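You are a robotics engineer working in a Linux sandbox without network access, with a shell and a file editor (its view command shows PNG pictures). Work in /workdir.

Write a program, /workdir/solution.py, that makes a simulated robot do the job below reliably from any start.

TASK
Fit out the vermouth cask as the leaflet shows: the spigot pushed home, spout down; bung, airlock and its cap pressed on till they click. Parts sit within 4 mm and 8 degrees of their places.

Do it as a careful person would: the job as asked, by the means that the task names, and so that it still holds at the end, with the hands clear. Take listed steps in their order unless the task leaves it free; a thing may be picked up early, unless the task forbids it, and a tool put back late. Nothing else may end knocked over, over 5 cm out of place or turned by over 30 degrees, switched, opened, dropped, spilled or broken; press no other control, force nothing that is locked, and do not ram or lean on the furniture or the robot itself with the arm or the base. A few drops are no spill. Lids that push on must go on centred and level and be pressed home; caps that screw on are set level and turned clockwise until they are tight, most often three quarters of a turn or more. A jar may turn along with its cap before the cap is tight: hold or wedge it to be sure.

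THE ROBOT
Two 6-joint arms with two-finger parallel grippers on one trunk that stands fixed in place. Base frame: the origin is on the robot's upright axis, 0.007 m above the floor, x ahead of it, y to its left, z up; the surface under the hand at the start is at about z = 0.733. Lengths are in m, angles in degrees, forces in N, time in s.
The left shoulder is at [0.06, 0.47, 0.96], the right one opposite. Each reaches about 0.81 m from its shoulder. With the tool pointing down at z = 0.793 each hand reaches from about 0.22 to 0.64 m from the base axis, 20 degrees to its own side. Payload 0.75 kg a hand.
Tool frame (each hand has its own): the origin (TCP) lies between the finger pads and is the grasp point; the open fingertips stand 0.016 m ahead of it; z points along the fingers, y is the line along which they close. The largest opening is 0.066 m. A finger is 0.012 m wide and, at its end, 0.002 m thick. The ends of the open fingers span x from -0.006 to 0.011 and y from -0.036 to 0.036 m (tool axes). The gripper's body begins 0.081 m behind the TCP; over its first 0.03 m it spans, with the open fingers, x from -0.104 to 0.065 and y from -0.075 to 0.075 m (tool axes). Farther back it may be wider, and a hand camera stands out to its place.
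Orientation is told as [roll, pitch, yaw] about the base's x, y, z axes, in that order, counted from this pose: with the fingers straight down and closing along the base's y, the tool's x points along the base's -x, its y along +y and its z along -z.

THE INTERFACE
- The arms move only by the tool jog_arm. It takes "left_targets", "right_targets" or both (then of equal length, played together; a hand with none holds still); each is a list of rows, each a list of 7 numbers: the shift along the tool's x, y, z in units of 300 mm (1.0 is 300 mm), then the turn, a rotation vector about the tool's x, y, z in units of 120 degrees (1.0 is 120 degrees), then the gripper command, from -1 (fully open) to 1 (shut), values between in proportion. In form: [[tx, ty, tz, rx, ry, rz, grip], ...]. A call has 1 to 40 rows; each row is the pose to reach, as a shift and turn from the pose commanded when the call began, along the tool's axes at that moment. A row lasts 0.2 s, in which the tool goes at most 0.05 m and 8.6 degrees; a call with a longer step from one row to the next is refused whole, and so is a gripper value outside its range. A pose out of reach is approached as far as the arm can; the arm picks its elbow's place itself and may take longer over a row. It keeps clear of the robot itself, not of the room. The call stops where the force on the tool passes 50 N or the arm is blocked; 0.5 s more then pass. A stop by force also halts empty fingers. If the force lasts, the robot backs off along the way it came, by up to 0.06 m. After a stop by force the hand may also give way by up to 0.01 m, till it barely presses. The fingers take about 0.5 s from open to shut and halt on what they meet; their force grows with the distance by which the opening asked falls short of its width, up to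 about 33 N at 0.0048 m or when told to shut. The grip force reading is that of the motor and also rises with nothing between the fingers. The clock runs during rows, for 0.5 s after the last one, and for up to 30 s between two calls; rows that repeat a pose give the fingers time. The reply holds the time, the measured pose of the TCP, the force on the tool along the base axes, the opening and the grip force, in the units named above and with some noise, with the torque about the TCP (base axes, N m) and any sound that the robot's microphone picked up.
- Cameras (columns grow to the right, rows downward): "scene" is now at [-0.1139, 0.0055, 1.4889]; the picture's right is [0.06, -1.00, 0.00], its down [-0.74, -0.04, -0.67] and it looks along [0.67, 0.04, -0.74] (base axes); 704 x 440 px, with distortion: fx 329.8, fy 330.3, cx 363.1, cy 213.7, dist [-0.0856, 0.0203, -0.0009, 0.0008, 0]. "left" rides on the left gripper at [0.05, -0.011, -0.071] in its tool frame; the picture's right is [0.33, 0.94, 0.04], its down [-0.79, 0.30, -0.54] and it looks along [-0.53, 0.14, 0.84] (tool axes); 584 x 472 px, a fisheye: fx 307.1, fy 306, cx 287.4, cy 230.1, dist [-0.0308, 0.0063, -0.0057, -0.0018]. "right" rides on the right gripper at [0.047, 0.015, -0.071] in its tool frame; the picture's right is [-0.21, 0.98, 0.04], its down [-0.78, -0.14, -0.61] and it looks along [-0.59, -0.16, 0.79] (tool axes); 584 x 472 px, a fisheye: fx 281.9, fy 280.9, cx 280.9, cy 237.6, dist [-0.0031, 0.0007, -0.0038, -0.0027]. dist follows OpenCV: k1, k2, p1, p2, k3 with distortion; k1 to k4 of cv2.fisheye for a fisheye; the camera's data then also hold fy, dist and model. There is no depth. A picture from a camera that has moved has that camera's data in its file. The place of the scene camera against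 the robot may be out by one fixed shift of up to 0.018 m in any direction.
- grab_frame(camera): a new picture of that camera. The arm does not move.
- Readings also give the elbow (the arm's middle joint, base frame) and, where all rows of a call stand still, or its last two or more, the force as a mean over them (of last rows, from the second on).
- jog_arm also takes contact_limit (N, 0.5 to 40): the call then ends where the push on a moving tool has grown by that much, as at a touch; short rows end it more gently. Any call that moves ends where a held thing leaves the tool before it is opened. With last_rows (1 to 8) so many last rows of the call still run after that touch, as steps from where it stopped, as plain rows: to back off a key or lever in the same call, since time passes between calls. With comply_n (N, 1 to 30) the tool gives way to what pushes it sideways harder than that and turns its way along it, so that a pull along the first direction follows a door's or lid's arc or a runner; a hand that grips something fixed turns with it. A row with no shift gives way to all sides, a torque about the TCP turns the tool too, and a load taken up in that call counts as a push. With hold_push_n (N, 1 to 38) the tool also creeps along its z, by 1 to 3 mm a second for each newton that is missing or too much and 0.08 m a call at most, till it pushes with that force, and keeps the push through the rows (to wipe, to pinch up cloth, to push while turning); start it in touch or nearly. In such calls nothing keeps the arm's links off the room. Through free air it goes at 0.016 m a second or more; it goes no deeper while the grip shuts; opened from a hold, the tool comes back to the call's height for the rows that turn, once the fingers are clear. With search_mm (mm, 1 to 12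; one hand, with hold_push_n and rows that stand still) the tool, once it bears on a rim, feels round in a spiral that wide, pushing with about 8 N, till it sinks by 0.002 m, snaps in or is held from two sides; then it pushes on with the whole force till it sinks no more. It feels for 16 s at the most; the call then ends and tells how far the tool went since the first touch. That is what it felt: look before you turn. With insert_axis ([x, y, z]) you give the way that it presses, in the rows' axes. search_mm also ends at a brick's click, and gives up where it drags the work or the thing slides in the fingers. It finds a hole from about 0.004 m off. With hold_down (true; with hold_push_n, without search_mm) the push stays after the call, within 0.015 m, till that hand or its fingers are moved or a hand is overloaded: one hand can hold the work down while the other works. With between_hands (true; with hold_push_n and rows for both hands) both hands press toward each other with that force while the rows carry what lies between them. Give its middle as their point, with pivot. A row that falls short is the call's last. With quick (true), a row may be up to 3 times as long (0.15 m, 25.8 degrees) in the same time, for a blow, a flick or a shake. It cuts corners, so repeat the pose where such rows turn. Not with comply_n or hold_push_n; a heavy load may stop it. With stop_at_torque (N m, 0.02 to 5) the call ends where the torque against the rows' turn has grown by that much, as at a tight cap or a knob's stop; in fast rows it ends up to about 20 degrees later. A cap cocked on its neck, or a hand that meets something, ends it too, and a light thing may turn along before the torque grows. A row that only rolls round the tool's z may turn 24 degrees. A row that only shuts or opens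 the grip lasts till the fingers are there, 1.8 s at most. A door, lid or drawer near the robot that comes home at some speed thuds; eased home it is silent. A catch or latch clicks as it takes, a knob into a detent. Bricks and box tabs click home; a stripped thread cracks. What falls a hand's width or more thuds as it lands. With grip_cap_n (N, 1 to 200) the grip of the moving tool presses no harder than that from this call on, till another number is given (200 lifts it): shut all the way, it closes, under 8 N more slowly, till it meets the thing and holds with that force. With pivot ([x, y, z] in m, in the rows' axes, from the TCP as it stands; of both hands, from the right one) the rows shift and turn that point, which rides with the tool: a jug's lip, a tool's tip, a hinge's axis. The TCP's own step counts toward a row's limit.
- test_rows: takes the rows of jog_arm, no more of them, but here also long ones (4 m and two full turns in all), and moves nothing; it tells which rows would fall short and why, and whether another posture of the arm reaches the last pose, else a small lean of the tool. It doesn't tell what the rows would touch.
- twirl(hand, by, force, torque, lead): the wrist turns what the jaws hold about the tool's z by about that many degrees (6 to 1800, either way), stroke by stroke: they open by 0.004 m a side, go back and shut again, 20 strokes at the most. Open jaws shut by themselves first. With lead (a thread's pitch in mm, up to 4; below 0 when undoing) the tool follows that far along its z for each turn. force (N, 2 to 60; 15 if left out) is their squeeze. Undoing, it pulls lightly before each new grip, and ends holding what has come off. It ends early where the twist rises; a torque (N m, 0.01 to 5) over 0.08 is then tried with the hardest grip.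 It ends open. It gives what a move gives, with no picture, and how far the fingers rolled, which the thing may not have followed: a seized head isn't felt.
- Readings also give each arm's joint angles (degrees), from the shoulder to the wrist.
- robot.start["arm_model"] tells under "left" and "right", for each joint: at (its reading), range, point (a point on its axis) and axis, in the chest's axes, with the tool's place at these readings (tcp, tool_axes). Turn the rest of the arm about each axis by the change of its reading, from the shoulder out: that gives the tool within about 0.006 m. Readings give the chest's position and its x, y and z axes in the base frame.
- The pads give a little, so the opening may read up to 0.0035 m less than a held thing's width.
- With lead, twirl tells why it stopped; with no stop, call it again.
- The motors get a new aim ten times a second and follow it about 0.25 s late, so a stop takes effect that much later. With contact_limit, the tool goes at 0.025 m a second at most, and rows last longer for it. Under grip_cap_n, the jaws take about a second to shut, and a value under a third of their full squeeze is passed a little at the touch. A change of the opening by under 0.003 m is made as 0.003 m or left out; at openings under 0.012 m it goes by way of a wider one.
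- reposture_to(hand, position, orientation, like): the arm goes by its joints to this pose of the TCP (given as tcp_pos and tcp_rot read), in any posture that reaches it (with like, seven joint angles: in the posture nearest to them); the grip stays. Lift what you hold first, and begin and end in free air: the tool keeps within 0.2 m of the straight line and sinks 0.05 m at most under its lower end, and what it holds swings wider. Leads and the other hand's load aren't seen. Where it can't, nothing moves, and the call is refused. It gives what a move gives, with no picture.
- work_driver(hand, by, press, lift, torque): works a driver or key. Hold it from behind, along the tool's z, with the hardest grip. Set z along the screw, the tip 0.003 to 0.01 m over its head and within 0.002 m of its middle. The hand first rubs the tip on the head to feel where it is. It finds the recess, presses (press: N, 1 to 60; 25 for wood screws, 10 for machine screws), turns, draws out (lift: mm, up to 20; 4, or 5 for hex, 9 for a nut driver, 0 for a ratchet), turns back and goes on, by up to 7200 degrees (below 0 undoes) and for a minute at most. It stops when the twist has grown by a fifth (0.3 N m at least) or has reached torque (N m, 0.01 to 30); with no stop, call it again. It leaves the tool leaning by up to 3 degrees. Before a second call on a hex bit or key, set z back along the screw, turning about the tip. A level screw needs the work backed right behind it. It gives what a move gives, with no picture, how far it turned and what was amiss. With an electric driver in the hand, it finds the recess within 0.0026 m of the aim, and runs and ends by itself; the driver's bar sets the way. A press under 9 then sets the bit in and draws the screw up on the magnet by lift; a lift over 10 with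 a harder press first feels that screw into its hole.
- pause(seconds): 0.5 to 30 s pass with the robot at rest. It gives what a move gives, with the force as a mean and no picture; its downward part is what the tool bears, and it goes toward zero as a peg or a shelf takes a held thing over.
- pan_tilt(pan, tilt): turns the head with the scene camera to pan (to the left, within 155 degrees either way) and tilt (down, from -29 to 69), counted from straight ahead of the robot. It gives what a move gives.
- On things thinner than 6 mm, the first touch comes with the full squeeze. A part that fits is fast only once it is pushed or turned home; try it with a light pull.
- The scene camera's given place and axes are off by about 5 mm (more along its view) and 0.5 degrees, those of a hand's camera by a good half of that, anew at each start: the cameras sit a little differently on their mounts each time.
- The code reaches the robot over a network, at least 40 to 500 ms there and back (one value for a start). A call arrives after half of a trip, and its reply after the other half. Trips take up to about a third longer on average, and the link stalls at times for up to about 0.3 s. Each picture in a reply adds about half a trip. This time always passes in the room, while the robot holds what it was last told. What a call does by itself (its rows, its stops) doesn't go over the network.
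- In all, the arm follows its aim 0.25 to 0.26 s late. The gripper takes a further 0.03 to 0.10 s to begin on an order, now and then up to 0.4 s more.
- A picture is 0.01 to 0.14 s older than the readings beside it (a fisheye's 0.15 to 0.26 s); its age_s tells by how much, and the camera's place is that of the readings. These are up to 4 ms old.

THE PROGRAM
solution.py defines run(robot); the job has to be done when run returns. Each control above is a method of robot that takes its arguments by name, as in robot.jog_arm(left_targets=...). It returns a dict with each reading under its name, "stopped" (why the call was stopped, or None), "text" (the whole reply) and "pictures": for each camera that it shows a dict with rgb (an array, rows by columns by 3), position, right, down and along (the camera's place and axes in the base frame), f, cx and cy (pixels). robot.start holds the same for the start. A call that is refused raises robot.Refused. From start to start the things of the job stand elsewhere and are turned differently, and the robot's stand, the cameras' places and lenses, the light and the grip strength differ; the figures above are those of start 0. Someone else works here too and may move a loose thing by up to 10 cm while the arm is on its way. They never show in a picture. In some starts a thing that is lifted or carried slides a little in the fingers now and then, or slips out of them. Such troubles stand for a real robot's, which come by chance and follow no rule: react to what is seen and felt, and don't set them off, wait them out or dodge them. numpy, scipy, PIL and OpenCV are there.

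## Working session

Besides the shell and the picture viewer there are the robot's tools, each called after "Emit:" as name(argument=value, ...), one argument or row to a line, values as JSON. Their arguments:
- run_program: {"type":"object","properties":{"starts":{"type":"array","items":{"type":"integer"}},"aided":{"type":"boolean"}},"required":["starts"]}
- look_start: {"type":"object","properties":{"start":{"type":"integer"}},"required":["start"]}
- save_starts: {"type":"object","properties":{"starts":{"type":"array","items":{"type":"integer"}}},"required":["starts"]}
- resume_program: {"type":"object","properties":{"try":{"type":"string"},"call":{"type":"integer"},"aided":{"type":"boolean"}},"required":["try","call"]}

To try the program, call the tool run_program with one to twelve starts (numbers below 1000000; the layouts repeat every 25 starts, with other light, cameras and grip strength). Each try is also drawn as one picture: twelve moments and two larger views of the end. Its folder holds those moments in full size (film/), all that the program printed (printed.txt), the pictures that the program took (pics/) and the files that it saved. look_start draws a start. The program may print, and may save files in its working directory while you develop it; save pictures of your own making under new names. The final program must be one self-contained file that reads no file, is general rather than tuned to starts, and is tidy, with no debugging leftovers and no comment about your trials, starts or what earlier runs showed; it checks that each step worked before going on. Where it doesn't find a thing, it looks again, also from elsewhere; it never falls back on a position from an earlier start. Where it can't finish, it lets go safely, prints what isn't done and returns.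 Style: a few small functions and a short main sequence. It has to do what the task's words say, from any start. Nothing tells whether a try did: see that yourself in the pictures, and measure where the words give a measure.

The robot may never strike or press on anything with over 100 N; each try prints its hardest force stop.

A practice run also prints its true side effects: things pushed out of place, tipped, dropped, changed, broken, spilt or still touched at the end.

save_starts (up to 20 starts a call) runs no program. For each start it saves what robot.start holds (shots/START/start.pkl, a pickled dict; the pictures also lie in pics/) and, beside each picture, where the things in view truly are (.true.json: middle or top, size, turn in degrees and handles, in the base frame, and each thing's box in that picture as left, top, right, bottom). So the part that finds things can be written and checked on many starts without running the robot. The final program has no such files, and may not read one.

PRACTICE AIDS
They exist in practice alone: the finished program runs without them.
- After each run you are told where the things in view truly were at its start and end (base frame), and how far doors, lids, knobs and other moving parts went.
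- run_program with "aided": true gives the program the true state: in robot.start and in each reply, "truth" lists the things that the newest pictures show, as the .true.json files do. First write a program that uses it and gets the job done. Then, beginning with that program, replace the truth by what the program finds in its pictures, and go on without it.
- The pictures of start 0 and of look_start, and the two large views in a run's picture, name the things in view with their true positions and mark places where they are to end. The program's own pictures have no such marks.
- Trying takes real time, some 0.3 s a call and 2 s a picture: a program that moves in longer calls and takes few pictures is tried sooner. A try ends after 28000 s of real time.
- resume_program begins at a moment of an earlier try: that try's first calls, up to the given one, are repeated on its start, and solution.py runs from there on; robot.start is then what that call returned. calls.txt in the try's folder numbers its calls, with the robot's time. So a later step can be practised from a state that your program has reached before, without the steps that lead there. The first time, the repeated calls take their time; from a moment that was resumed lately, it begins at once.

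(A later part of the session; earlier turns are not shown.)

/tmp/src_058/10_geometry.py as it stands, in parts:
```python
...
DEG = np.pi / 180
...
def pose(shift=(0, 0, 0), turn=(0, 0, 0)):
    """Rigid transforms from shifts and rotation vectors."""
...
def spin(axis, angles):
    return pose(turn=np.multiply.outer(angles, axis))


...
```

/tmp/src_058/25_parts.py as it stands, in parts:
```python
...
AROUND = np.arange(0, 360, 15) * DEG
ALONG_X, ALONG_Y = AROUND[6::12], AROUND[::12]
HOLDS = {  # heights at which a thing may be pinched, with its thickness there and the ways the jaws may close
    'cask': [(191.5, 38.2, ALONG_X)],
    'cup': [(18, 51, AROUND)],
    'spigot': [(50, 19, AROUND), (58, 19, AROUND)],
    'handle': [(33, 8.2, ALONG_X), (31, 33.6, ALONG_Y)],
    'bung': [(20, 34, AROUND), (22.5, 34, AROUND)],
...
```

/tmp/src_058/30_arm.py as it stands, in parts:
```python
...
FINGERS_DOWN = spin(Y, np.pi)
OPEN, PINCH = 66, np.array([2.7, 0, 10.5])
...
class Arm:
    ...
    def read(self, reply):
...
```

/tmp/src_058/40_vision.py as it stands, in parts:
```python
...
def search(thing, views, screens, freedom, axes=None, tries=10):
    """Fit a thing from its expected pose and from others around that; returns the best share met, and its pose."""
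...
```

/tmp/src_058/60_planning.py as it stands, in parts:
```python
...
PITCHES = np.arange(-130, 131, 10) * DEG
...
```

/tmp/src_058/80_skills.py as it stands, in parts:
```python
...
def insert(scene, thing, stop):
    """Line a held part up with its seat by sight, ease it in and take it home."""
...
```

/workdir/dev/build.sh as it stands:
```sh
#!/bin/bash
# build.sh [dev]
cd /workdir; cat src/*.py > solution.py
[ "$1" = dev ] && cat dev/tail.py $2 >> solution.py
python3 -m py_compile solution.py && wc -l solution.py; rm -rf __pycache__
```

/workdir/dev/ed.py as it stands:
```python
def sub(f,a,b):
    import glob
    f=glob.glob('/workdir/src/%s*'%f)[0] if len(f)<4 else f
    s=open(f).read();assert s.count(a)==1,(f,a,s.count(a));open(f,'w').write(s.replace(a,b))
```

```bash
cd /workdir/dev; cat ed.py; cat > /tmp/e1.py <<'EOF'
import sys; sys.path.insert(0,'/workdir/dev')
from ed import sub
sub('25', """HOLDS = {  # heights at which a thing may be pinched, with its thickness there and the ways the jaws may close
    'cask': [(191.5, 38.2, ALONG_X)],
    'cup': [(18, 51, AROUND)],
    'spigot': [(50, 19, AROUND), (58, 19, AROUND)],
    'handle': [(33, 8.2, ALONG_X), (31, 33.6, ALONG_Y)],
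    'bung': [(20, 34, AROUND), (22.5, 34, AROUND)],
    'airlock': [(38, 38, AROUND), (52, 38, AROUND)],
    'float': [(49, 9, AROUND), (24, 25, AROUND)],
    'cap': [(19, 31.6, AROUND), (22, 31.6, AROUND), (5, 44.8, AROUND)],
}""", """HOLDS = {  # where a thing may be pinched: height, thickness there, depth in the jaws, and the ways they may close
    'cask': [(191.5, 38.2, 0, ALONG_X)],
    'cup': [(18, 51, 0, AROUND)],
    'spigot': [(50, 19, 0, AROUND), (58, 19, 0, AROUND)],
    'handle': [(33, 8.2, 0, ALONG_X), (31, 33.6, 0, ALONG_Y)],
    'bung': [(20, 34, 0, AROUND), (22.5, 34, 0, AROUND)],
    'airlock': [(height, 38, bite, AROUND) for height in (38, 52) for bite in (0, 8)],
    'float': [(49, 9, 0, AROUND), (24, 25, 0, AROUND)],
    'cap': [(19, 31.6, 0, AROUND), (22, 31.6, 0, AROUND), (5, 44.8, 0, AROUND)],
}""")
sub('60', """    ways = [(azimuth + turn * (sides is AROUND), height * thing.scale, width * thing.scale, pitch + lean)
            for azimuth, (height, width, sides), pitch in product(AROUND, HOLDS[thing.name], PITCHES) if azimuth in sides]
    azimuths, heights, widths, pitches = np.transpose(ways)
    tools = pose(np.outer(heights, Z)) @ spin(Z, azimuths) @ spin(Y, pitches) @ FINGERS_DOWN @ pose(-PINCH - shallow * Z)
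""", """    ways = [(azimuth + turn * (sides is AROUND), height * thing.scale, width * thing.scale, bite - shallow, pitch + lean)
            for azimuth, (height, width, bite, sides), pitch in product(AROUND, HOLDS[thing.name], PITCHES) if azimuth in sides]
    azimuths, heights, widths, bites, pitches = np.transpose(ways)
    tools = pose(np.outer(heights, Z)) @ spin(Z, azimuths) @ spin(Y, pitches) @ FINGERS_DOWN @ pose(np.outer(bites, Z) - PINCH)
""")
sub('60', """    costs = (widths < 12) * np.exp(.3 + pitches / (25 * DEG)) + 3 * (heights < 10) + shallow / 4 + distrust
""", """    looseness = shallow / 4 + (bites.max() - bites) / 8 + 3 * (heights < 10)
    costs = (widths < 12) * np.exp(.3 + pitches / (25 * DEG)) + looseness + distrust
""")
sub('60', "as do holds at the foot and those like failed ones", "as do loose holds and those like failed ones")
EOF
python /tmp/e1.py; grep -n "HOLDS" ../src/*.py *.py | head; cat mock.py
```

```text
def sub(f,a,b):
    import glob
    f=glob.glob('/workdir/src/%s*'%f)[0] if len(f)<4 else f
    s=open(f).read();assert s.count(a)==1,(f,a,s.count(a));open(f,'w').write(s.replace(a,b))
../src/25_parts.py:24:HOLDS = {  # where a thing may be pinched: height, thickness there, depth in the jaws, and the ways they may close
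../src/60_planning.py:79:            for azimuth, (height, width, bite, sides), pitch in product(AROUND, HOLDS[thing.name], PITCHES) if azimuth in sides]
# kinematic dry run of the skills on the stored layouts
from x import *
import x,traceback
from multiprocessing import Pool
def job(n,prep=None):
    S,V=lay_scene(n);log=[];cur={'t':None}
    if prep: prep(S)
    def follow(a,path):
        path=np.array(path);things=[t for t in S.around(a.load) if t is not cur['t']]
        g=clearance(a,path,a.width,things).min()
        if g<0: log.append('GAP%.0f'%g)
        if (path<JOINT_RANGE[0]-4*DEG).any() or (path>JOINT_RANGE[1]+4*DEG).any(): log.append('RANGE')
        if np.abs(np.diff(np.r_[[a.joints],path],axis=0)).max()>25*DEG: log.append('JUMP')
        a.reading=path[-1]-a.offset;a.goal=path[-1]
        if a.load: a.load.pose=a.tool@a.grasp
    def set_grip(a,w):
        a.grip=min(w,OPEN);a.width=a.grip if w else cur['w']
    Arm.follow=follow;Arm.reset_aim=lambda a:0;Arm.set_grip=set_grip;Arm.look=lambda a:None;Scene.watch=lambda *a,**k:0;Scene.spot_cask=lambda s,v,**k:s.things['cask'].pose
    def push(a,f,p=0): a.heard_click=True
    Arm.push=push
    def take_(S,thing,stop):
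        if cur['t'] is not thing: log.append('| '+thing.name[:3])
        cur['t']=thing;cur['w']=stop.width;T=thing.pose@stop.tool;log.append('%s%.0f/%.0f'%(stop.arm.side[0].upper(),stop.cost,np.arccos(-T[2,2]*.99999)/DEG));take0(S,thing,stop)
    def wrap(f,c):
        def g(scene,thing,stop):
            T=stop.place@stop.tool;log.append('%s%.0f'%(c,stop.cost)+('e%.0f'%(stop.lifted[2]/DEG) if c=='>' and PARTS[thing.name].snaps and stop.lifted[2]<55*DEG else ''));f(scene,thing,stop)
        return g
    def shift_(S,t,fam,place,*a):
        leg=shift0(S,t,fam,place,*a)
        if t.name=='cask':
            log.append('[want %.0f'%(inv(t.pose)@place)[0,3]+(' %s got %.0f cost %.1f+%.1f tilt %.0f h %.0f x%.0f]'%(leg[0].arm.side,(inv(t.pose)@leg[1].place)[0,3],leg[0].cost,leg[1].cost,np.arccos(-leg[0].tool[2,2]*.99999)/DEG,apply(leg[0].tool,16.5*Z)[2],np.sign(leg[0].tool[2,0])) if leg else ' NONE]'))
        return leg
    x.plan_shift=shift_;x.take=take_;x.insert=wrap(insert0,'>');x.set_down=wrap(down0,'_')
    for a in S.arms: a.heard_click=0;a.grip=OPEN;a.reading=a.postures(pose((300,400*a.sign,1070))@FINGERS_DOWN)[0]
    t0=time.time()
    try: assemble(S)
    except Setback as e: log.append('FAIL '+str(e))
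    print('%2d'%n,*log,'%.0fs'%(time.time()-t0),flush=True)
shift0=plan_shift;take0,insert0,down0=take,insert,set_down
if __name__=='__main__': Pool(2).map(job,[int(a) for a in sys.argv[1:]] or sorted(LAY),1)
```

```bash
cd /workdir/dev; nproc; time python mock.py 2>&1 | sed 's/|/\n   |/g' | grep -E "^ ?[0-9]|air|FAIL|GAP|RANGE|JUMP" | tr '\n' ' ' | sed 's/  */ /g' | fold -w 4000
```

```text
2
 1 | air R2/8 >4 0 | air R3/31 >3 2 | air R2/21 >3 3 | air R4/24 >7e48 4 | air R2/13 >4 5 | air R3/31 >3 6 | air R3/38 >2 7 | air R4/31 >2 9 | air L3/9 >4 10 | air R2/7 >5 8 | air R4/41 _3 L3/31 >2 12 | air R4/30 >3 11 [want -30 left got -30 cost 0.4+0.4 tilt 0 h 182 x-1] | air L3/22 _2 [want 29 left got 29 cost 2.6+2.6 tilt 30 h 69 x-1] | air L3/21 >3 13 [want -75 left got -75 cost 0.5+0.5 tilt 10 h 193 x1] | air R2/7 >6e51 14 | air R4/26 >4 15 | air L3/13 >4 17 | air R3/8 >3 18 | air R3/50 >1 20 | air R3/8 >3 19 | air R2/12 >4 21 | air R2/12 >4 22 | air R2/7 >4 24 | air R3/31 >3 23 [want -45 left got -45 cost 1.3+1.1 tilt 20 h 177 x1] | air R6/29 _3 [want 44 left got 44 cost 2.6+2.6 tilt 30 h 67 x-1] | air R2/21 >3 
real	4m38.111s
user	8m44.460s
sys	0m5.456s
```

```bash
cd /workdir/dev; ./build.sh dev; cat tail.py; cat chk.py
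```

```text
1642 solution.py


# ---- dev recorder
import pickle as _pk, time as _tm, traceback as _tb, os as _os
np.set_printoptions(precision=1,suppress=True,linewidth=220)
_LOG=open('log.txt','w',1);_ST={'n':0,'pic':0,'t':0,'ims':[],'rec':[],'sum':[]};_D=np.repeat([1,DEG],3)
def _log(*a): print('[%d %.0fs]'%(_ST['n'],_ST['t']),*a,file=_LOG)
class _Rec:
    def __init__(s,r): s.r=r;s.start=r.start;s.Refused=r.Refused
    def __getattr__(s,k):
        def f(**kw):
            _ST['n']+=1
            try: r=getattr(s.r,k)(**kw)
            except s.Refused as e: _log('REFUSED',k,e);raise
            _ST['t']=r.get('t',_ST['t']);ex=[l for l in r['text'].split('\n') if not l.startswith(('left','right','chest','head','t:','stops so far'))]
            if k=='grab_frame':
                _ST['pic']+=1
                for p in r['pictures'].values(): p['no']=_ST['pic'];p['truth']=r.get('truth')
            else:
                _ST['reply']=r
                if ex: _log('   TEXT',k,ex)
            return r
        return f
def _crop(view,t,screens,label,n=240):
    c=t.middle;half=t.shape.radius*1.35;z=unit(c-view.eye);x=unit(np.cross(z,Z+1e-3*X));y=np.cross(z,x);g=np.linspace(-half,half,n)
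    im=cv2.remap(view.picture['rgb'],view.project(c+g[None,:,None]*x+g[:,None,None]*y).astype(np.float32),None,cv2.INTER_LINEAR)[...,::-1]
    im=(255*(im/255.)**.75).astype(np.uint8).copy();P,_=t.outline(view.eye);P=P[view.sees(P,[s for s in screens if s.name!=t.name])]
    r=P-view.eye;r=r[r@z>0];r=r/(r@z)[:,None]*norm(c-view.eye)
    for u,v in (np.c_[r@x,r@y]+half)/(2*half)*(n-1):
        if 0<=u<n-1 and 0<=v<n-1: im[int(v):int(v)+2,int(u):int(u)+2]=(0,255,0)
    cv2.putText(im,label,(2,14),0,.45,(0,0,0),3);cv2.putText(im,label,(2,14),0,.45,(255,255,255),1)
    _os.makedirs('w',exist_ok=True);cv2.imwrite('w/%03d_%s.jpg'%(len(_ST['rec'])-1,t.name),im)
def _snap(S): return dict(things={k:(t.pose.copy(),t.scale) for k,t in S.things.items()},fitted=[t.name for t in S.fitted],snapped=[t.name for t in S.snapped],top=S.table_top,place=S.cask_place,call=_ST['n'],
    arms=[{k:(v.copy() if isinstance(v,np.ndarray) else v.name if isinstance(v,Thing) else v) for k,v in vars(a).items() if k!='robot'} for a in S.arms])
def _vw(v): return dict(side=v.arm.side,reading=v.reading,width=v.width,pic={k:x for k,x in v.picture.items() if k!='rgb'})
def _keep(S,kind,views,name=None):
    _ST['rec'].append(None)
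    with open('rec.pkl','ab') as f: _pk.dump(dict(_snap(S),kind=kind,name=name,views=[_vw(v) for v in views]),f)
def _wrap(owner,name):
    def deco(g):
        f=owner[name] if isinstance(owner,dict) else getattr(owner,name)
        w=lambda *a,**k:g(f,*a,**k)
        owner.__setitem__(name,w) if isinstance(owner,dict) else setattr(owner,name,w)
    return deco
@_wrap(globals(),'search')
def _(f,*a,**k): m=f(*a,**k);_ST.setdefault('mets',[]).append(round(float(m[0]),2));return m
@_wrap(Scene,'watch')
def _(f,S,view,t,*a,**k):
    _keep(S,'watch',[view],t.name);P=t.pose.copy();_ST['mets']=[];mode='hand' if t is view.arm.load else 'seat' if S.in_seat(t) else 'table';ax=view.tool@pose(PINCH) if mode=='hand' else P
    try: return f(S,view,t,*a,**k)
    finally:
        _log('  watch#%d'%(len(_ST['rec'])-1),t.name,mode,_ST['mets'],twist(inv(ax)@t.pose@inv(P)@ax)/_D,*(['misfit',twist(inv(nearest_alike(S.seat(t),t))@t.pose)/_D] if t.name in PARTS and S.misfit(t)[0]<15 else []))
        _crop(view,t,S.around(),'%d %s %s'%(len(_ST['rec'])-1,mode,_ST['mets']))
@_wrap(Scene,'spot_cask')
def _(f,S,views,**k):
    c=S.things['cask'];P=Q=c.pose.copy();_ST['mets']=[]
    try: Q=f(S,views,**k);return Q
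    finally: _log('  cask',_ST['mets'],twist(inv(P)@Q)/_D)
@_wrap(Scene,'survey')
def _(f,S,*a,**k): V=f(S,*a,**k);_keep(S,'survey',V);_log('survey#%d'%(len(_ST['rec'])-1));return V
@_wrap(Scene,'take_stock')
def _(f,S,*a,**k):
    _ST['S']=S;old={n:t.middle for n,t in S.things.items()};f(S,*a,**k);_keep(S,'stock',[])
    _log('STOCK#%d'%(len(_ST['rec'])-1),*['%s %s z%.2f;'%(n,t.middle.round(),t.pose[2,2]) for n,t in S.things.items() if n not in old or norm(old[n]-t.middle)>3],'missing',[n for n in SOUGHT if n not in S.things])
def _stop(s): T=s.place@s.tool;return '%s cost %.1f tilt %.0f h %.0f w %.1f at %s q %s'%(s.arm.side,s.cost,np.arccos(-T[2,2]*.99999)/DEG,apply(s.tool,PINCH)[2],s.width,s.place[:3,3].round(),(s.lifted/DEG).round())
for _n in('visit','insert','set_down'):
    @_wrap(globals(),_n)
    def _(f,S,t,s,*a,n=_n):
        _keep(S,n,[],t.name);_log(n.upper()+'#%d'%(len(_ST['rec'])-1),t.name,_stop(s));_ST['sum'].append({'visit':t.name[:3]+s.arm.side[0].upper(),'insert':'>','set_down':'_'}[n]);r=f(S,t,s,*a)
        return r
@_wrap(globals(),'take')
def _(f,S,t,s): f(S,t,s);_log('  width %.1f'%s.arm.width)
def _force(a): r=_ST['reply'];return np.array(r.get(a.side+'_mean force',r[a.side+'_ft_force']))
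@_wrap(Arm,'push')
def _(f,a,force,*k):
    f(a,force,*k);S=_ST['S'];t=a.load;_log('  push %.0f'%norm(force),'F',_force(a),*([twist(inv(nearest_alike(S.seat(t),t))@t.pose)/_D] if t and t.name in PARTS else [t.pose[:3,3]] if t else []),'w %.1f'%a.width)
@_wrap(Arm,'play')
def _(f,a,aims):
    r=dict(side=a.side,aim0=a.aim.copy(),q0=a.reading.copy(),aims=np.array(aims),off=a.offset.copy(),heading=a.heading.copy(),goal=getattr(a,'goal',None),load=a.load and a.load.name,by=[x.name for x in _tb.extract_stack()[-14:-1] if x.name not in('_','<lambda>')])
    try: f(a,aims)
    finally:
        with open('plays.pkl','ab') as g: _pk.dump(dict(r,q=a.reading.copy(),F=_force(a),call=_ST['n']),g)
@_wrap(Arm,'settle')
def _(f,a,tool,*k):
    n=_ST['n'];f(a,tool,*k);_log('  settle',_ST['n']-n,twist(inv(tool)@a.tool)/_D,'F',_force(a))
def _sb(s,*a): Exception.__init__(s,*a);_log('SETBACK',*a,[x.name for x in _tb.extract_stack()[:-1] if x.name not in('_','<lambda>')][-4:],[round(b.width,1) for b in _ST['S'].arms]);_ST['sum'].append('!')
Setback.__init__=_sb
@_wrap(globals(),'run')
def _(f,robot):
    t0=_tm.time()
    try: f(_Rec(robot))
    except Exception: _log(_tb.format_exc());print(_tb.format_exc()[-600:])
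    S=_ST.get('S');_keep(S,'end',[]);_log('END',' '.join(_ST['sum']),'fitted',len(S.fitted));print(' '.join(_ST['sum']),'| fitted',len(S.fitted),'| real %.0f cpu %.0f'%(_tm.time()-t0,_tm.process_time()))
# rows: start, cask x y z yaw, spigot x y z yaw, handle x y z yaw, cup, float, bung, airlock, cap (x y z, mm)
from x import *
def nominal(k):
    T={'cask':Thing('cask',CASK,np.eye(4),k)}
    for n,p in PARTS.items(): T[n]=Thing(n,p.shape,T[p.host].pose@pose(p.seat[:3,3]*(k-1))@p.seat,k)
    M={n:(lambda c:(c.min(0)+c.max(0))/2)(t.place(t.shape.corners)) for n,t in T.items()}
    return {n:M[n]-M['cask'] for n in PARTS}
for line in sys.stdin:
    v=np.array(line.split(),float);n=int(v[0]);N=nominal(lay_k(n));c=v[1:4];R=spin(Z,-(v[4]+90)*DEG)
    P=dict(spigot=v[5:8],handle=v[9:12],**dict(zip(('cup','float','bung','airlock','cap'),v[13:].reshape(-1,3))))
    print(n,*['%s %.1f'%(m[:3],norm(apply(R,p-c)-N[m])) for m,p in P.items()],'yaw',v[8]-v[4],(v[12]-v[4]+90)%180-90)
```

Emit:
run_program(
  starts=[825,833,847,900,908,911,923,913],
  aided=true,
)

```text
start 825: the program ran to its end; ended at 633 s after 314 calls; force stops 0; side effects: none; picture: runs/059_start825/film.png
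truly, at the start (base frame, m): vermouth cask middle [0.46, -0.038, 0.827], turned -94.0 degrees; wooden spigot middle [0.65, 0.279, 0.746], turned -46.0 degrees; spigot handle middle [0.407, 0.121, 0.752], turned -90.0 degrees; copper drip cup middle [0.357, 0.243, 0.746], turned 59.0 degrees; airlock float middle [0.561, -0.212, 0.758], turned -90.0 degrees; bored bung middle [0.272, -0.377, 0.746], turned -157.0 degrees; airlock body middle [0.307, -0.155, 0.752], turned 87.0 degrees; airlock cap middle [0.28, -0.238, 0.746], turned 161.0 degrees; fittings block middle [0.46, -0.346, 0.744], turned -83.0 degrees; tap rest middle [0.579, 0.169, 0.753], turned -97.0 degrees
truly, at the end (base frame, m): vermouth cask middle [0.46, -0.039, 0.827], turned -94.0 degrees; wooden spigot middle [0.394, -0.035, 0.801], turned -94.0 degrees; spigot handle middle [0.36, -0.032, 0.822], turned -92.0 degrees; copper drip cup middle [0.36, -0.032, 0.757], turned 138.0 degrees; airlock float middle [0.504, -0.044, 0.969], turned -120.0 degrees; bored bung middle [0.504, -0.042, 0.922], turned 99.0 degrees; airlock body middle [0.504, -0.042, 0.951], turned -145.0 degrees; airlock cap middle [0.504, -0.042, 0.988], turned 71.0 degrees; fittings block middle [0.46, -0.346, 0.744], turned -83.0 degrees
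All parts are fitted.
cupL > spiL > spiL spiR hanL > bunR > airR > floR > capR > hanR | fitted 7 | real 1167 cpu 183

start 833: the program ran to its end; ended at 1135 s after 509 calls; force stops 0; side effects: none; picture: runs/059_start833/film.png
truly, at the start (base frame, m): vermouth cask middle [0.405, 0.203, 0.84], turned -91.0 degrees; wooden spigot middle [0.508, 0.491, 0.749], turned -39.0 degrees; spigot handle middle [0.289, -0.095, 0.756], turned -59.0 degrees; copper drip cup middle [0.325, 0.411, 0.749], turned -138.0 degrees; airlock float middle [0.371, 0.069, 0.762], turned -144.0 degrees; bored bung middle [0.431, -0.207, 0.749], turned 3.0 degrees; airlock body middle [0.593, 0.025, 0.755], turned 49.0 degrees; airlock cap middle [0.366, -0.214, 0.749], turned -87.0 degrees; fittings block middle [0.497, -0.112, 0.747], turned -45.0 degrees; tap rest middle [0.418, 0.379, 0.757], turned -136.0 degrees
truly, at the end (base frame, m): vermouth cask middle [0.404, 0.203, 0.84], turned -91.0 degrees; wooden spigot middle [0.33, 0.205, 0.811], turned -91.0 degrees; spigot handle middle [0.291, 0.206, 0.835], turned -89.0 degrees; copper drip cup middle [0.293, 0.206, 0.762], turned 104.0 degrees; airlock float middle [0.454, 0.203, 1.001], turned 141.0 degrees; bored bung middle [0.454, 0.202, 0.948], turned -3.0 degrees; airlock body middle [0.454, 0.202, 0.98], turned 76.0 degrees; airlock cap middle [0.454, 0.202, 1.022], turned -162.0 degrees; tap rest middle [0.418, 0.379, 0.757], turned -136.0 degrees
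Looking again, because the spigot is not where it should be
Looking again, because stopped in row 14 (left hand): the held thing left the tool; the commanded pose is now the measured one
All parts are fitted.
cupL > spiL ! spiL > ! spiL > hanL > bunR _ bunL > airL > airL airL floL > capR _ capL > hanL | fitted 7 | real 1639 cpu 348

start 847: the program ran to its end; ended at 915 s after 456 calls; force stops 0; side effects: none; picture: runs/059_start847/film.png
truly, at the start (base frame, m): vermouth cask middle [0.481, 0.104, 0.845], turned -87.0 degrees; wooden spigot middle [0.638, 0.43, 0.757], turned -75.0 degrees; spigot handle middle [0.467, -0.001, 0.766], turned -129.0 degrees; copper drip cup middle [0.439, -0.087, 0.759], turned 122.0 degrees; airlock float middle [0.358, -0.025, 0.772], turned -179.0 degrees; bored bung middle [0.507, -0.27, 0.759], turned -176.0 degrees; airlock body middle [0.358, -0.099, 0.765], turned -100.0 degrees; airlock cap middle [0.384, 0.32, 0.759], turned 96.0 degrees; fittings block middle [0.558, -0.127, 0.757], turned -79.0 degrees
truly, at the end (base frame, m): vermouth cask middle [0.481, 0.104, 0.845], turned -87.0 degrees; wooden spigot middle [0.411, 0.1, 0.817], turned -87.0 degrees; spigot handle middle [0.375, 0.099, 0.84], turned -87.0 degrees; copper drip cup middle [0.376, 0.099, 0.771], turned 75.0 degrees; airlock float middle [0.528, 0.106, 0.997], turned 164.0 degrees; bored bung middle [0.527, 0.106, 0.947], turned 86.0 degrees; airlock body middle [0.527, 0.106, 0.977], turned -126.0 degrees; airlock cap middle [0.527, 0.106, 1.017], turned 149.0 degrees
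Looking again, because the bung does not go in
All parts are fitted.
cupR > spiL > hanR > bunR > ! _ bunR _ bunL > airR > floL > capL > hanL | fitted 7 | real 1452 cpu 238

start 900: the program ran to its end; ended at 646 s after 292 calls; force stops 0; side effects: none; picture: runs/059_start900/film.png
truly, at the start (base frame, m): vermouth cask middle [0.46, -0.038, 0.827], turned -94.0 degrees; wooden spigot middle [0.64, 0.279, 0.746], turned -51.0 degrees; spigot handle middle [0.407, 0.121, 0.752], turned -90.0 degrees; copper drip cup middle [0.357, 0.243, 0.746], turned 59.0 degrees; airlock float middle [0.561, -0.212, 0.758], turned -90.0 degrees; bored bung middle [0.272, -0.377, 0.746], turned -157.0 degrees; airlock body middle [0.308, -0.155, 0.752], turned 87.0 degrees; airlock cap middle [0.28, -0.238, 0.746], turned 161.0 degrees; fittings block middle [0.46, -0.346, 0.744], turned -83.0 degrees; tap rest middle [0.579, 0.169, 0.753], turned -97.0 degrees
truly, at the end (base frame, m): vermouth cask middle [0.46, -0.04, 0.827], turned -94.0 degrees; wooden spigot middle [0.395, -0.035, 0.801], turned -94.0 degrees; spigot handle middle [0.36, -0.033, 0.822], turned -95.0 degrees; copper drip cup middle [0.36, -0.032, 0.757], turned 159.0 degrees; airlock float middle [0.504, -0.043, 0.969], turned -120.0 degrees; bored bung middle [0.504, -0.043, 0.922], turned 102.0 degrees; airlock body middle [0.504, -0.043, 0.951], turned -146.0 degrees; airlock cap middle [0.504, -0.043, 0.988], turned 72.0 degrees; fittings block middle [0.46, -0.346, 0.744], turned -83.0 degrees
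All parts are fitted.
cupL > spiL > spiL hanL > bunR > airR > floR > capR > hanR | fitted 7 | real 1225 cpu 182

start 908: the program ran to its end; ended at 690 s after 327 calls; force stops 0; side effects: none; picture: runs/059_start908/film.png
truly, at the start (base frame, m): vermouth cask middle [0.405, 0.203, 0.84], turned -91.0 degrees; wooden spigot middle [0.511, 0.496, 0.749], turned -40.0 degrees; spigot handle middle [0.289, -0.095, 0.756], turned -59.0 degrees; copper drip cup middle [0.325, 0.411, 0.749], turned -138.0 degrees; airlock float middle [0.371, 0.069, 0.762], turned -144.0 degrees; bored bung middle [0.431, -0.207, 0.749], turned 3.0 degrees; airlock body middle [0.593, 0.025, 0.755], turned 49.0 degrees; airlock cap middle [0.366, -0.214, 0.749], turned -87.0 degrees; fittings block middle [0.497, -0.112, 0.747], turned -45.0 degrees; tap rest middle [0.418, 0.379, 0.757], turned -136.0 degrees
truly, at the end (base frame, m): vermouth cask middle [0.405, 0.203, 0.84], turned -91.0 degrees; wooden spigot middle [0.331, 0.205, 0.811], turned -91.0 degrees; spigot handle middle [0.292, 0.206, 0.835], turned -91.0 degrees; copper drip cup middle [0.292, 0.206, 0.762], turned 104.0 degrees; airlock float middle [0.455, 0.201, 1.001], turned 150.0 degrees; bored bung middle [0.454, 0.202, 0.948], turned -22.0 degrees; airlock body middle [0.454, 0.202, 0.98], turned 137.0 degrees; airlock cap middle [0.454, 0.202, 1.022], turned -166.0 degrees; tap rest middle [0.418, 0.379, 0.757], turned -136.0 degrees
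All parts are fitted.
cupL > spiL > spiL hanL > bunR _ bunL > airL > floL > capR _ capL > hanL | fitted 7 | real 1280 cpu 228

start 911: the program ran to its end; ended at 783 s after 381 calls; force stops 0; side effects: none; picture: runs/059_start911/film.png
truly, at the start (base frame, m): vermouth cask middle [0.394, 0.13, 0.833], turned -70.0 degrees; wooden spigot middle [0.408, 0.275, 0.75], turned -150.0 degrees; spigot handle middle [0.474, -0.044, 0.757], turned 176.0 degrees; copper drip cup middle [0.237, 0.408, 0.75], turned 155.0 degrees; airlock float middle [0.363, -0.057, 0.762], turned 43.0 degrees; bored bung middle [0.61, -0.171, 0.75], turned 125.0 degrees; airlock body middle [0.617, 0.165, 0.756], turned 126.0 degrees; airlock cap middle [0.406, -0.211, 0.75], turned -89.0 degrees; leaflet middle [0.524, 0.431, 0.873], turned -58.0 degrees; tap rest middle [0.311, 0.349, 0.757], turned -99.0 degrees; fittings block middle [0.586, -0.045, 0.748], turned -71.0 degrees
truly, at the end (base frame, m): vermouth cask middle [0.402, 0.128, 0.833], turned -70.0 degrees; wooden spigot middle [0.338, 0.105, 0.806], turned -70.0 degrees; spigot handle middle [0.305, 0.093, 0.829], turned 111.0 degrees; copper drip cup middle [0.305, 0.093, 0.762], turned 26.0 degrees; airlock float middle [0.445, 0.142, 0.98], turned 63.0 degrees; bored bung middle [0.444, 0.143, 0.932], turned 114.0 degrees; airlock body middle [0.444, 0.143, 0.961], turned 128.0 degrees; airlock cap middle [0.444, 0.143, 1.0], turned -96.0 degrees; tap rest middle [0.311, 0.349, 0.757], turned -99.0 degrees; leaflet middle [0.524, 0.431, 0.873], turned -58.0 degrees
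All parts are fitted.
casL airL _ casL cupL > spiL > spiL spiL hanR > bunR > airL > floL > capR > hanL | fitted 7 | real 1332 cpu 214

start 923: the program ran to its end; ended at 712 s after 338 calls; force stops 0; side effects: none; picture: runs/059_start923/film.png
truly, at the start (base frame, m): vermouth cask middle [0.462, 0.053, 0.838], turned -91.0 degrees; wooden spigot middle [0.568, 0.169, 0.756], turned 178.0 degrees; spigot handle middle [0.448, -0.117, 0.763], turned 94.0 degrees; copper drip cup middle [0.503, -0.073, 0.757], turned -63.0 degrees; airlock float middle [0.374, -0.32, 0.768], turned 31.0 degrees; bored bung middle [0.389, -0.173, 0.756], turned -1.0 degrees; airlock body middle [0.637, -0.082, 0.762], turned 133.0 degrees; airlock cap middle [0.33, 0.171, 0.756], turned 48.0 degrees; fittings block middle [0.526, -0.218, 0.754], turned -84.0 degrees; tap rest middle [0.523, 0.294, 0.763], turned -81.0 degrees; leaflet middle [0.723, 0.211, 0.871], turned -85.0 degrees
truly, at the end (base frame, m): vermouth cask middle [0.461, 0.051, 0.838], turned -90.0 degrees; wooden spigot middle [0.395, 0.051, 0.811], turned -90.0 degrees; spigot handle middle [0.361, 0.051, 0.833], turned 91.0 degrees; copper drip cup middle [0.361, 0.05, 0.768], turned -97.0 degrees; airlock float middle [0.505, 0.052, 0.981], turned -15.0 degrees; bored bung middle [0.505, 0.051, 0.933], turned -49.0 degrees; airlock body middle [0.505, 0.051, 0.962], turned -132.0 degrees; airlock cap middle [0.505, 0.051, 0.999], turned 98.0 degrees; tap rest middle [0.523, 0.294, 0.763], turned -81.0 degrees
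All parts are fitted.
spiL _ airR _ cupR > spiL > spiL hanR > bunR > airR > floR > capL > hanL | fitted 7 | real 1276 cpu 225

start 913: the program ran to its end; ended at 823 s after 352 calls; force stops 0; side effects: none; picture: runs/059_start913/film.png
truly, at the start (base frame, m): vermouth cask middle [0.426, 0.184, 0.838], turned -95.0 degrees; wooden spigot middle [0.493, 0.358, 0.75], turned 82.0 degrees; spigot handle middle [0.559, -0.174, 0.757], turned 12.0 degrees; copper drip cup middle [0.25, 0.43, 0.75], turned -131.0 degrees; airlock float middle [0.614, 0.116, 0.763], turned -139.0 degrees; bored bung middle [0.441, 0.012, 0.75], turned -49.0 degrees; airlock body middle [0.452, -0.067, 0.756], turned 125.0 degrees; airlock cap middle [0.33, 0.02, 0.75], turned 37.0 degrees; fittings block middle [0.559, -0.051, 0.748], turned -78.0 degrees; tap rest middle [0.444, 0.432, 0.758], turned -85.0 degrees
truly, at the end (base frame, m): vermouth cask middle [0.423, 0.182, 0.838], turned -96.0 degrees; wooden spigot middle [0.351, 0.19, 0.81], turned -97.0 degrees; spigot handle middle [0.314, 0.194, 0.833], turned 83.0 degrees; copper drip cup middle [0.315, 0.194, 0.763], turned 70.0 degrees; airlock float middle [0.471, 0.176, 0.994], turned 50.0 degrees; bored bung middle [0.47, 0.176, 0.942], turned -110.0 degrees; airlock body middle [0.47, 0.176, 0.973], turned -117.0 degrees; airlock cap middle [0.47, 0.176, 1.014], turned 69.0 degrees; tap rest middle [0.444, 0.432, 0.758], turned -86.0 degrees
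All parts are fitted.
casL floL _ casL cupL > spiL > spiL hanR > bunL > airR > floL > capL > hanL | fitted 7 | real 1360 cpu 192
```

```bash
cd /workdir/dev; cp -r ../src /tmp/src_059; grep -n "SETBACK" ../runs/059_start{833,847}/log.txt; awk '/INSERT.*bung/{f=1} f{print; n++} n>50{exit}' ../runs/059_start847/log.txt | cut -c1-200
```

```text
../runs/059_start833/log.txt:22:[91 212s] SETBACK the spigot is not where it should be ['fit_parts', 'carry', 'visit', 'watch'] [36.9, 65.9]
../runs/059_start833/log.txt:34:[166 398s] SETBACK stopped in row 14 (left hand): the held thing left the tool; the commanded pose is now the measured one ['travel', 'move', 'follow', 'play'] [0.0, 65.9]
../runs/059_start847/log.txt:106:[224 426s] SETBACK the bung does not go in ['assemble', 'fit_parts', 'carry', 'insert'] [35.8, 33.1]
[167 351s] INSERT#29 bung right cost 7.2 tilt 60 h 23 w 34.5 at [529. 105. 936.] q [51. 48. 47. -8. 26.  9.]
[171 359s]   cask [0.69] [ 1.   0.3  0.3  0.1 -0.2 -0.2]
[171 359s]   watch#30 bung hand [0.64, 0.65] [ 0.1  0.3  0.2 -0.1  0.4  0.1] misfit [-1.3 -1.8 23.1 -0.5 -0.3  0.4]
[173 361s]   cask [0.7] [-0.2 -0.4  0.  -0.1  0.1 -0.2]
[173 361s]   watch#31 bung hand [0.65, 0.65] [ 0.1 -0.   0.2  0.   0.  -0. ] misfit [-0.5 -0.2 15.9  0.1  0.   0.2]
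[174 363s]   settle 1 [-0.6 -0.   0.   0.  -0.3 -0.3] F [5.4 6.  5.9]
[176 366s]   push 8 F [12.2 16.  10. ] [-1.5  0.9 10.1  0.8  0.9 -0.1] w 33.4
[177 366s]   cask [0.73] [ 0.3 -0.2 -0.1  0.   0.  -0.1]
[177 366s]   watch#32 bung hand [0.73, 0.74] [-0.3 -0.2 -0.3 -0.1 -0.1  0.1] misfit [-1.6  0.6 10.6  0.7  1.  -0. ]
[179 369s]   cask [0.69] [-0.7  0.3  0.  -0.  -0.   0.1]
[179 369s]   watch#33 bung hand [0.62, 0.63] [ 0.1  0.2  0.   0.   0.  -0. ] misfit [ 0.4  0.7 15.9  0.1 -0.1  0. ]
[180 371s]   settle 1 [-1.   0.5 -0.3 -0.2 -0.2  0.1] F [13.9 19.3  2. ]
[182 374s]   push 8 F [3.7 4.2 7.8] [-1.3  0.7 10.8  0.5  0.7 -0.2] w 33.4
[183 374s]   cask [0.72] [ 0.6  0.3  0.   0.1  0.  -0.2]
[183 374s]   watch#34 bung hand [0.68, 0.68] [ 0.1 -0.   0.1 -0.   0.  -0. ] misfit [-1.4  0.  10.6  0.5  0.6 -0. ]
[185 376s]   cask [0.7] [-0.1 -0.1  0.  -0.1 -0.   0.1]
[185 376s]   watch#35 bung hand [0.63, 0.64] [-0.2 -0.1 -0.1 -0.   0.1  0.1] misfit [-0.5 -0.1 17.1 -0.1  0.2 -0.1]
[189 382s]   settle 4 [ 1.5 -0.6  0.2 -0.1  0.2 -0.1] F [-13.3 -18.   -0.7]
[191 385s]   push 8 F [3.2 4.9 8.5] [-0.9  2.4 10.7  0.8  0.7  0.1] w 33.1
[192 385s]   cask [0.73] [-0.2 -0.5 -0.1  0.   0.  -0.2]
[192 385s]   watch#36 bung hand [0.7, 0.7] [ 0.2  0.2 -0.1 -0.  -0.1  0. ] misfit [-1.5  2.2 10.6  0.8  0.8  0.3]
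[194 388s]   cask [0.7] [-0.1  0.5  0.1  0.  -0.   0.2]
[194 388s]   watch#37 bung hand [0.62, 0.63] [-0.1  0.  -0.1  0.   0.1 -0. ] misfit [ 0.7  1.3 16.8  0.1 -0.1 -0.1]
[198 393s]   settle 4 [-0.4  0.6  0.8 -0.1 -0.4 -0.2] F [ 8.9 10.5 -0.1]
[200 396s]   push 8 F [11.6 15.9 10.1] [-1.8  2.2 10.7  0.7  0.7  0.2] w 33.1
[201 396s]   cask [0.72] [-0.   0.1  0.   0.2  0.1  0. ]
[201 396s]   watch#38 bung hand [0.71, 0.72] [ 0.2 -0.3  0.  -0.  -0.1  0. ] misfit [-2.   2.1 10.5  0.8  0.6  0.2]
[203 399s]   cask [0.7] [ 0.6 -0.2  0.2 -0.1 -0.3  0.1]
[203 399s]   watch#39 bung hand [0.67, 0.68] [-0.2  0.2 -0.1 -0.1  0.   0.1] misfit [-1.8  1.5 19.1 -0.2  0.3 -0.1]
[206 403s]   settle 3 [-1.1  0.4 -0.7  0.1 -0.  -0.2] F [-1.8 -1.7 -5.2]
[208 407s]   push 8 F [12.6 17.7 11.8] [-2.4  0.8 10.6  0.5  0.8 -0. ] w 33.1
[209 407s]   cask [0.71] [-0.1 -0.3 -0.3 -0.1  0.3 -0.1]
[209 407s]   watch#40 bung hand [0.7, 0.7] [ 0.2  0.2 -0.  -0.  -0.1  0. ] misfit [-2.5 -0.3 10.7  0.8  1.   0.1]
[211 409s]   cask [0.7] [-0.3  0.4  0.1  0.  -0.   0.1]
[211 409s]   watch#41 bung hand [0.62, 0.64] [-0.2  0.   0.1  0.   0.  -0.1] misfit [ 0.1 -1.3 17.  -0.1 -0.1 -0.2]
[215 414s]   settle 4 [-2.1  0.  -0.7  0.1 -0.3 -0.1] F [3.5 5.4 4. ]
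[217 418s]   push 8 F [ 7.4 11.   8.2] [-1.3  0.1 10.7  0.5  0.9  0.2] w 33.1
[218 418s]   cask [0.72] [ 0.1 -0.6 -0.1  0.   0.  -0.1]
[218 418s]   watch#42 bung hand [0.68, 0.7] [ 0.3 -0.1 -0.1  0.   0.  -0. ] misfit [-1.6 -0.2 10.6  0.5  0.9  0.3]
[220 420s]   cask [0.69] [-0.2  0.4  0.2  0.  -0.   0.1]
[220 420s]   watch#43 bung hand [0.61, 0.62] [-0.1 -0.   0.   0.  -0.  -0.1] misfit [ 0.2 -0.7 17.1 -0.1 -0.1  0.1]
[221 422s]   settle 1 [-0.7 -0.1  0.1 -0.2 -0.3 -0. ] F [21.7 28.2 -0.1]
[223 426s]   push 8 F [2.5 2.7 7.9] [ 0.8  1.3 10.3  1.   0.2  0.3] w 33.1
[224 426s]   cask [0.72] [ 0.2 -0.4 -0.  -0.   0.  -0.2]
[224 426s]   watch#44 bung hand [0.66, 0.67] [-0.2 -0.2 -0.1 -0.  -0.   0. ] misfit [ 0.6  1.2 10.6  1.   0.3  0.5]
[224 426s] SETBACK the bung does not go in ['assemble', 'fit_parts', 'carry', 'insert'] [35.8, 33.1]
[224 426s] SET_DOWN#45 bung right cost 2.7 tilt 60 h 23 w 34.5 at [ 508. -272.  747.] q [ 16.  29. 127. -28. -39.  12.]
[228 434s]   watch#46 bung hand [0.55, 0.6] [-0.2 -0.  -0.  -0.1 -0.2  0.2]
[230 438s]   settle 2 [ 1.3  0.1  0.5 -0.   0.1  0.2] F [-4.6 -2.4 -8.7]
[235 444s]   watch#47 bung table [0.68, 0.68] [-1.7  2.3 -0.1 -0.3 -0.4  0.7]
[298 569s] survey#48
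```

```bash
cd /workdir/dev; awk '/INSERT.*airlock/{f=1} f{print; n++} n>75{exit}' ../runs/059_start833/log.txt | grep -v " cask " | cut -c1-170
```

```text
[350 803s] INSERT#50 airlock left cost 4.3 tilt 77 h 57 w 40.8 at [454. 205. 946.] q [ -14.    3.  124. -104.   52.  -53.]
[354 813s]   watch#51 airlock hand [0.65, 0.66] [-0.9  0.1  0.  -0.1  0.1 -0.3] misfit [-1.2  0.8 31.6 -0.2 -0.6  0.2]
[356 816s]   watch#52 airlock hand [0.64, 0.64] [-0.3  0.6 -0.1 -0.  -0.1 -0.2] misfit [ 1.  -1.3 24.1 -0.1 -0.  -0. ]
[357 818s]   settle 1 [-1.   0.5  0.4 -0.2 -0.2 -0.1] F [ 0.1 -1.5  5.8]
[359 820s]   watch#53 airlock hand [0.66, 0.67] [ 0.1 -0.5  0.1  0.  -0.   0.1] misfit [ 0.   0.2  9.6 -0.1  0.1 -0.1]
[361 824s]   push 6 F [ 5.7 -1.4  6.5] [-0.2  0.7  1.6  0.2 -0.  -0. ] w 39.7
[362 825s]   push 12 F [ 8.8 -1.6 11.7] [-0.3  0.7  1.3  0.1  0.  -0. ] w 39.7
[363 827s]   push 18 F [ 8.5 -0.7 16.7] [-0.4  0.9  0.6 -0.1  0.   0.3] w 39.7
[364 828s]   push 24 F [ 3.9 -2.  19.4] [-2.7 -1.3 -4.2 -0.6  0.9  0.3] w 39.7
[365 829s]   push 30 F [ 6.4 -1.8 22.9] [ -5.   -2.3 -11.7  -1.1   1.9  -0.3] w 39.9
[366 831s]   push 0 F [-1.6 -0.3 -8.2] [ -4.6  -2.9 -10.1  -1.2   0.9   0.4] w 39.5
[370 836s]   watch#54 airlock seat [0.28, 0.37, 0.53] [ 4.7  2.2 10.1  0.6  0.2  0.8] misfit [ 0.2 -0.4 -0.1 -0.6  1.1  0.2]
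[370 836s] VISIT#55 airlock left cost 0.8 tilt 9 h 48 w 40.8 at [454. 204. 946.] q [-37.  17.  78.   6.  77. 142.]
[377 858s]   watch#56 airlock seat [0.73, 0.72, 0.58] [-1.3  0.   2.4  0.4 -0.3  0. ] misfit [-1.1 -0.4  2.3 -0.2  0.9  0.2]
[382 866s]   settle 4 [ 0.  -0.5  1.1  0.1 -0.2 -0. ] F [ -1.8   0.2 -10.1]
[383 868s]   width 39.7
[384 868s]   watch#57 airlock hand [0.7, 0.72] [ 0.1 -0.5 -0.9 -0.5  0.1  0.1] misfit [-1.2 -0.3  3.2 -0.1  0.4  0. ]
[386 872s]   push 6 F [ 6.8 -5.1 10.2] [ 0.   0.7  1.4  0.3 -0.2  0. ] w 39.7
[387 873s]   push 12 F [ 5.1 -3.9 12.7] [-0.1  0.7  1.4  0.3 -0.1  0. ] w 39.7
[388 874s]   push 18 F [ 7.3 -5.2 19.6] [-0.1  0.6  1.2  0.3 -0.1  0. ] w 39.7
[389 876s]   push 24 F [ 9.  -6.8 24. ] [-0.8 -1.2 -0.8 -0.1 -0.1  0.1] w 39.7
[390 877s]   push 30 F [ 7.8 -6.3 22.1] [ -1.5  -4.1 -10.   -1.1   0.6   0. ] w 39.5
[391 878s]   push 0 F [-5.3  3.6 -3.3] [-1.2 -3.6 -9.7 -1.1  0.6  0. ] w 39.5
[395 884s]   watch#58 airlock seat [0.52, 0.54, 0.56] [ 0.   2.5 10.3  0.7  0.2 -0.1] misfit [-1.1 -0.8  0.6 -0.4  0.9 -0. ]
[395 884s] VISIT#59 airlock left cost 0.7 tilt 10 h 48 w 40.8 at [453. 206. 946.] q [-37.  17.  78.   6.  77. 142.]
[399 890s]   watch#60 airlock seat [0.69, 0.72, 0.55] [-0.5  0.8  1.4  0.2  0.2  0.2] misfit [-1.5 -0.1  2.1 -0.1  1.1  0.2]
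[401 894s]   settle 1 [-0.6 -0.4  0.5  0.   0.1  0.1] F [ 1.6 -2.1  7. ]
[402 896s]   width 39.9
[403 896s]   watch#61 airlock hand [0.61, 0.69] [-0.3 -1.  -0.2 -1.1 -0.2 -0.2] misfit [-1.6 -0.6  2.2 -0.3 -0.1  0.2]
[405 899s]   push 6 F [-1.1  1.8  4.2] [-0.9  0.5  1.9  0.1  0.   0.3] w 39.7
[406 900s]   push 12 F [ 2.  -1.9 10.8] [-0.4 -0.2  0.4 -0.  -0.1  0.2] w 39.3
[407 902s]   push 18 F [ 8.6 -5.9 19.5] [-0.5 -0.3  0.2 -0.  -0.   0.2] w 39.3
[408 903s]   push 24 F [ 5.5 -5.3 21. ] [-0.3 -2.3 -3.1 -0.4  0.1  0. ] w 38.8
[409 904s]   push 30 F [ 3.6 -3.7 24. ] [-0.4 -2.5 -3.2 -0.5  0.1 -0.1] w 38.8
[410 906s]    TEXT jog_arm ['heard: snap']
[410 906s]   push 36 F [ 0.6 -1.  24. ] [-0.9 -2.8 -5.6 -0.7  0.2  0.3] w 39.0
[411 908s]   push 0 F [ -8.6   5.3 -11. ] [-0.4 -3.1 -5.4 -0.8  0.1  0.1] w 38.8
[415 913s]   watch#62 airlock seat [0.65, 0.56, 0.63] [ 0.5  2.1  5.5  0.3 -0.3  0.5] misfit [ 0.  -1.   0.  -0.4 -0.1 -0.4]
[415 913s] VISIT#63 float left cost 1.6 tilt 20 h 53 w 9.7 at [372.  71. 737.] q [ -60.   40.   75.   22.   69. -106.]
[422 934s]   watch#64 float table [0.65, 0.63] [ 0.   0.2  0.  -0.3 -0.2  0.2]
[427 941s]   settle 4 [ 0.1  1.2  1.5 -0.2 -0.2  0.1] F [ 0.3  0.8 -8.5]
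[428 943s]   width 8.4
[429 945s] INSERT#65 float left cost 3.2 tilt 20 h 53 w 9.7 at [454. 205. 973.] q [-34.   9.  74.   1.  77.  -4.]
[433 954s]   watch#66 float hand [0.53, 0.59] [-0.8  0.  -0.6  0.2 -0.6 -0. ] misfit [ 0.6  0.5 55.9  0.3  0.3 -0.2]
[435 956s]   watch#67 float hand [0.58, 0.6] [-0.2  0.2 -0.6  0.1  0.7 -0. ] misfit [ 1.2 -0.1 53.6 -0.4 -0.3 -0.1]
[436 958s]   settle 1 [-0.7 -0.2 -1.  -0.1  0.1 -0. ] F [ 17.1 -12.2   8.9]
[438 960s]   watch#68 float hand [0.53, 0.54] [-0.2 -0.3 -0.3  0.1 -0.  -0. ] misfit [-0.2  0.3 36.3 -0.  -0.   0.2]
[440 966s]   settle 1 [-0.7  1.  -0.8 -0.3 -0.3 -0.1] F [ 3.5 -1.6  5.1]
[444 972s]   watch#69 float seat [0.59, 0.6, 0.57] [ 0.3 -0.1 -2.  -0.1 -0.5 -0.2] misfit [-1.1 -0.1  0.  -0.  -0.2 -0. ]
[444 972s] VISIT#70 cap right cost 0.6 tilt 1 h 24 w 33.9 at [ 367. -211.  737.] q [ 41.  25. 108.  -1.  48. -93.]
[451 1006s]   watch#71 cap table [0.76, 0.73] [-0.9  0.9  0.4 -0.5  0.3  0.2]
[453 1010s]   settle 1 [ 0.7  0.8  1.  -0.1  0.   0.1] F [3.3 1.8 5.3]
[454 1012s]   width 32.1
[455 1014s] SET_DOWN#72 cap right cost 0.6 tilt 0 h 24 w 33.9 at [280. -40. 738.] q [ 63.  37.  85.   0.  58. 111.]
[460 1028s]   watch#73 cap hand [0.32, 0.73] [-1.3  0.8  8.5  0.8 -1.7  0.2]
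[461 1031s]   settle 1 [-0.2 -0.2  1.   0.3 -0.1  0.2] F [1.1 3.5 5.3]
[466 1038s]   watch#74 cap table [0.69, 0.69] [ 0.5  0.8  1.7 -0.1 -0.3 -0. ]
[466 1038s] VISIT#75 cap left cost 0.8 tilt 20 h 24 w 33.9 at [279. -40. 738.] q [ -61.   42.   79.  -20.   48. -120.]
[474 1060s]   watch#76 cap table [0.72, 0.72] [-0.4 -1.  -0.1  0.  -0.  -0. ]
[476 1064s]   settle 1 [-0.1  0.6  0.7 -0.2  0.1 -0.1] F [-7.3 14.9  5.1]
[477 1066s]   width 32.3
```

```bash
cd /workdir/dev; cat > air.py <<'EOF'
import glob,re,sys
for d in sorted(glob.glob('/workdir/runs/0[45]*_start*/log.txt')):
    L=open(d).read().split('\n');cur=None;out=[];seq=[]
    for l in L:
        m=re.search(r'(INSERT|VISIT)#\d+ (\w+) (\w+) cost \S+ tilt (\d+)',l)
        if m:
            if seq: out.append(tag+':'+seq[-1])
            seq=[];cur=m.group(2);tag=m.group(1)[0]+m.group(4);snap=0
        if cur=='airlock':
            if 'heard: snap' in l: snap=1
            m=re.search(r'push (\d+) F \[\s*(\S+)\s+(\S+)\s+(\S+?)\s*\]',l)
            if m and int(m.group(1))>0: seq.append('%s/%s%s'%(m.group(1),m.group(4),'*' if snap else ''))
    if len(out)>1 or '059' in d or (out and not out[0].endswith('*')) or any(s in d for s in('833','847','825')): print(d.split('/')[3],*out)
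EOF
python air.py; ls ../runs/0[45]*_start*/log.txt | wc -l
```

```text
046_start738 I90:24/18.7 V20:36/28.6 V20:30/28.2*
058_start825
058_start833 I88:30/26.3*
058_start847 I90:18/14.1*
059_start825 I40:6/11.1*
059_start833 I77:30/22.9 V9:30/22.1 V10:36/24.*
059_start847 I90:18/14.*
059_start900 I50:6/6.2*
059_start908 I71:12/11.6*
059_start911 I80:18/15.4*
059_start913 I90:18/14.1*
059_start923 I70:6/4.7*
105
```

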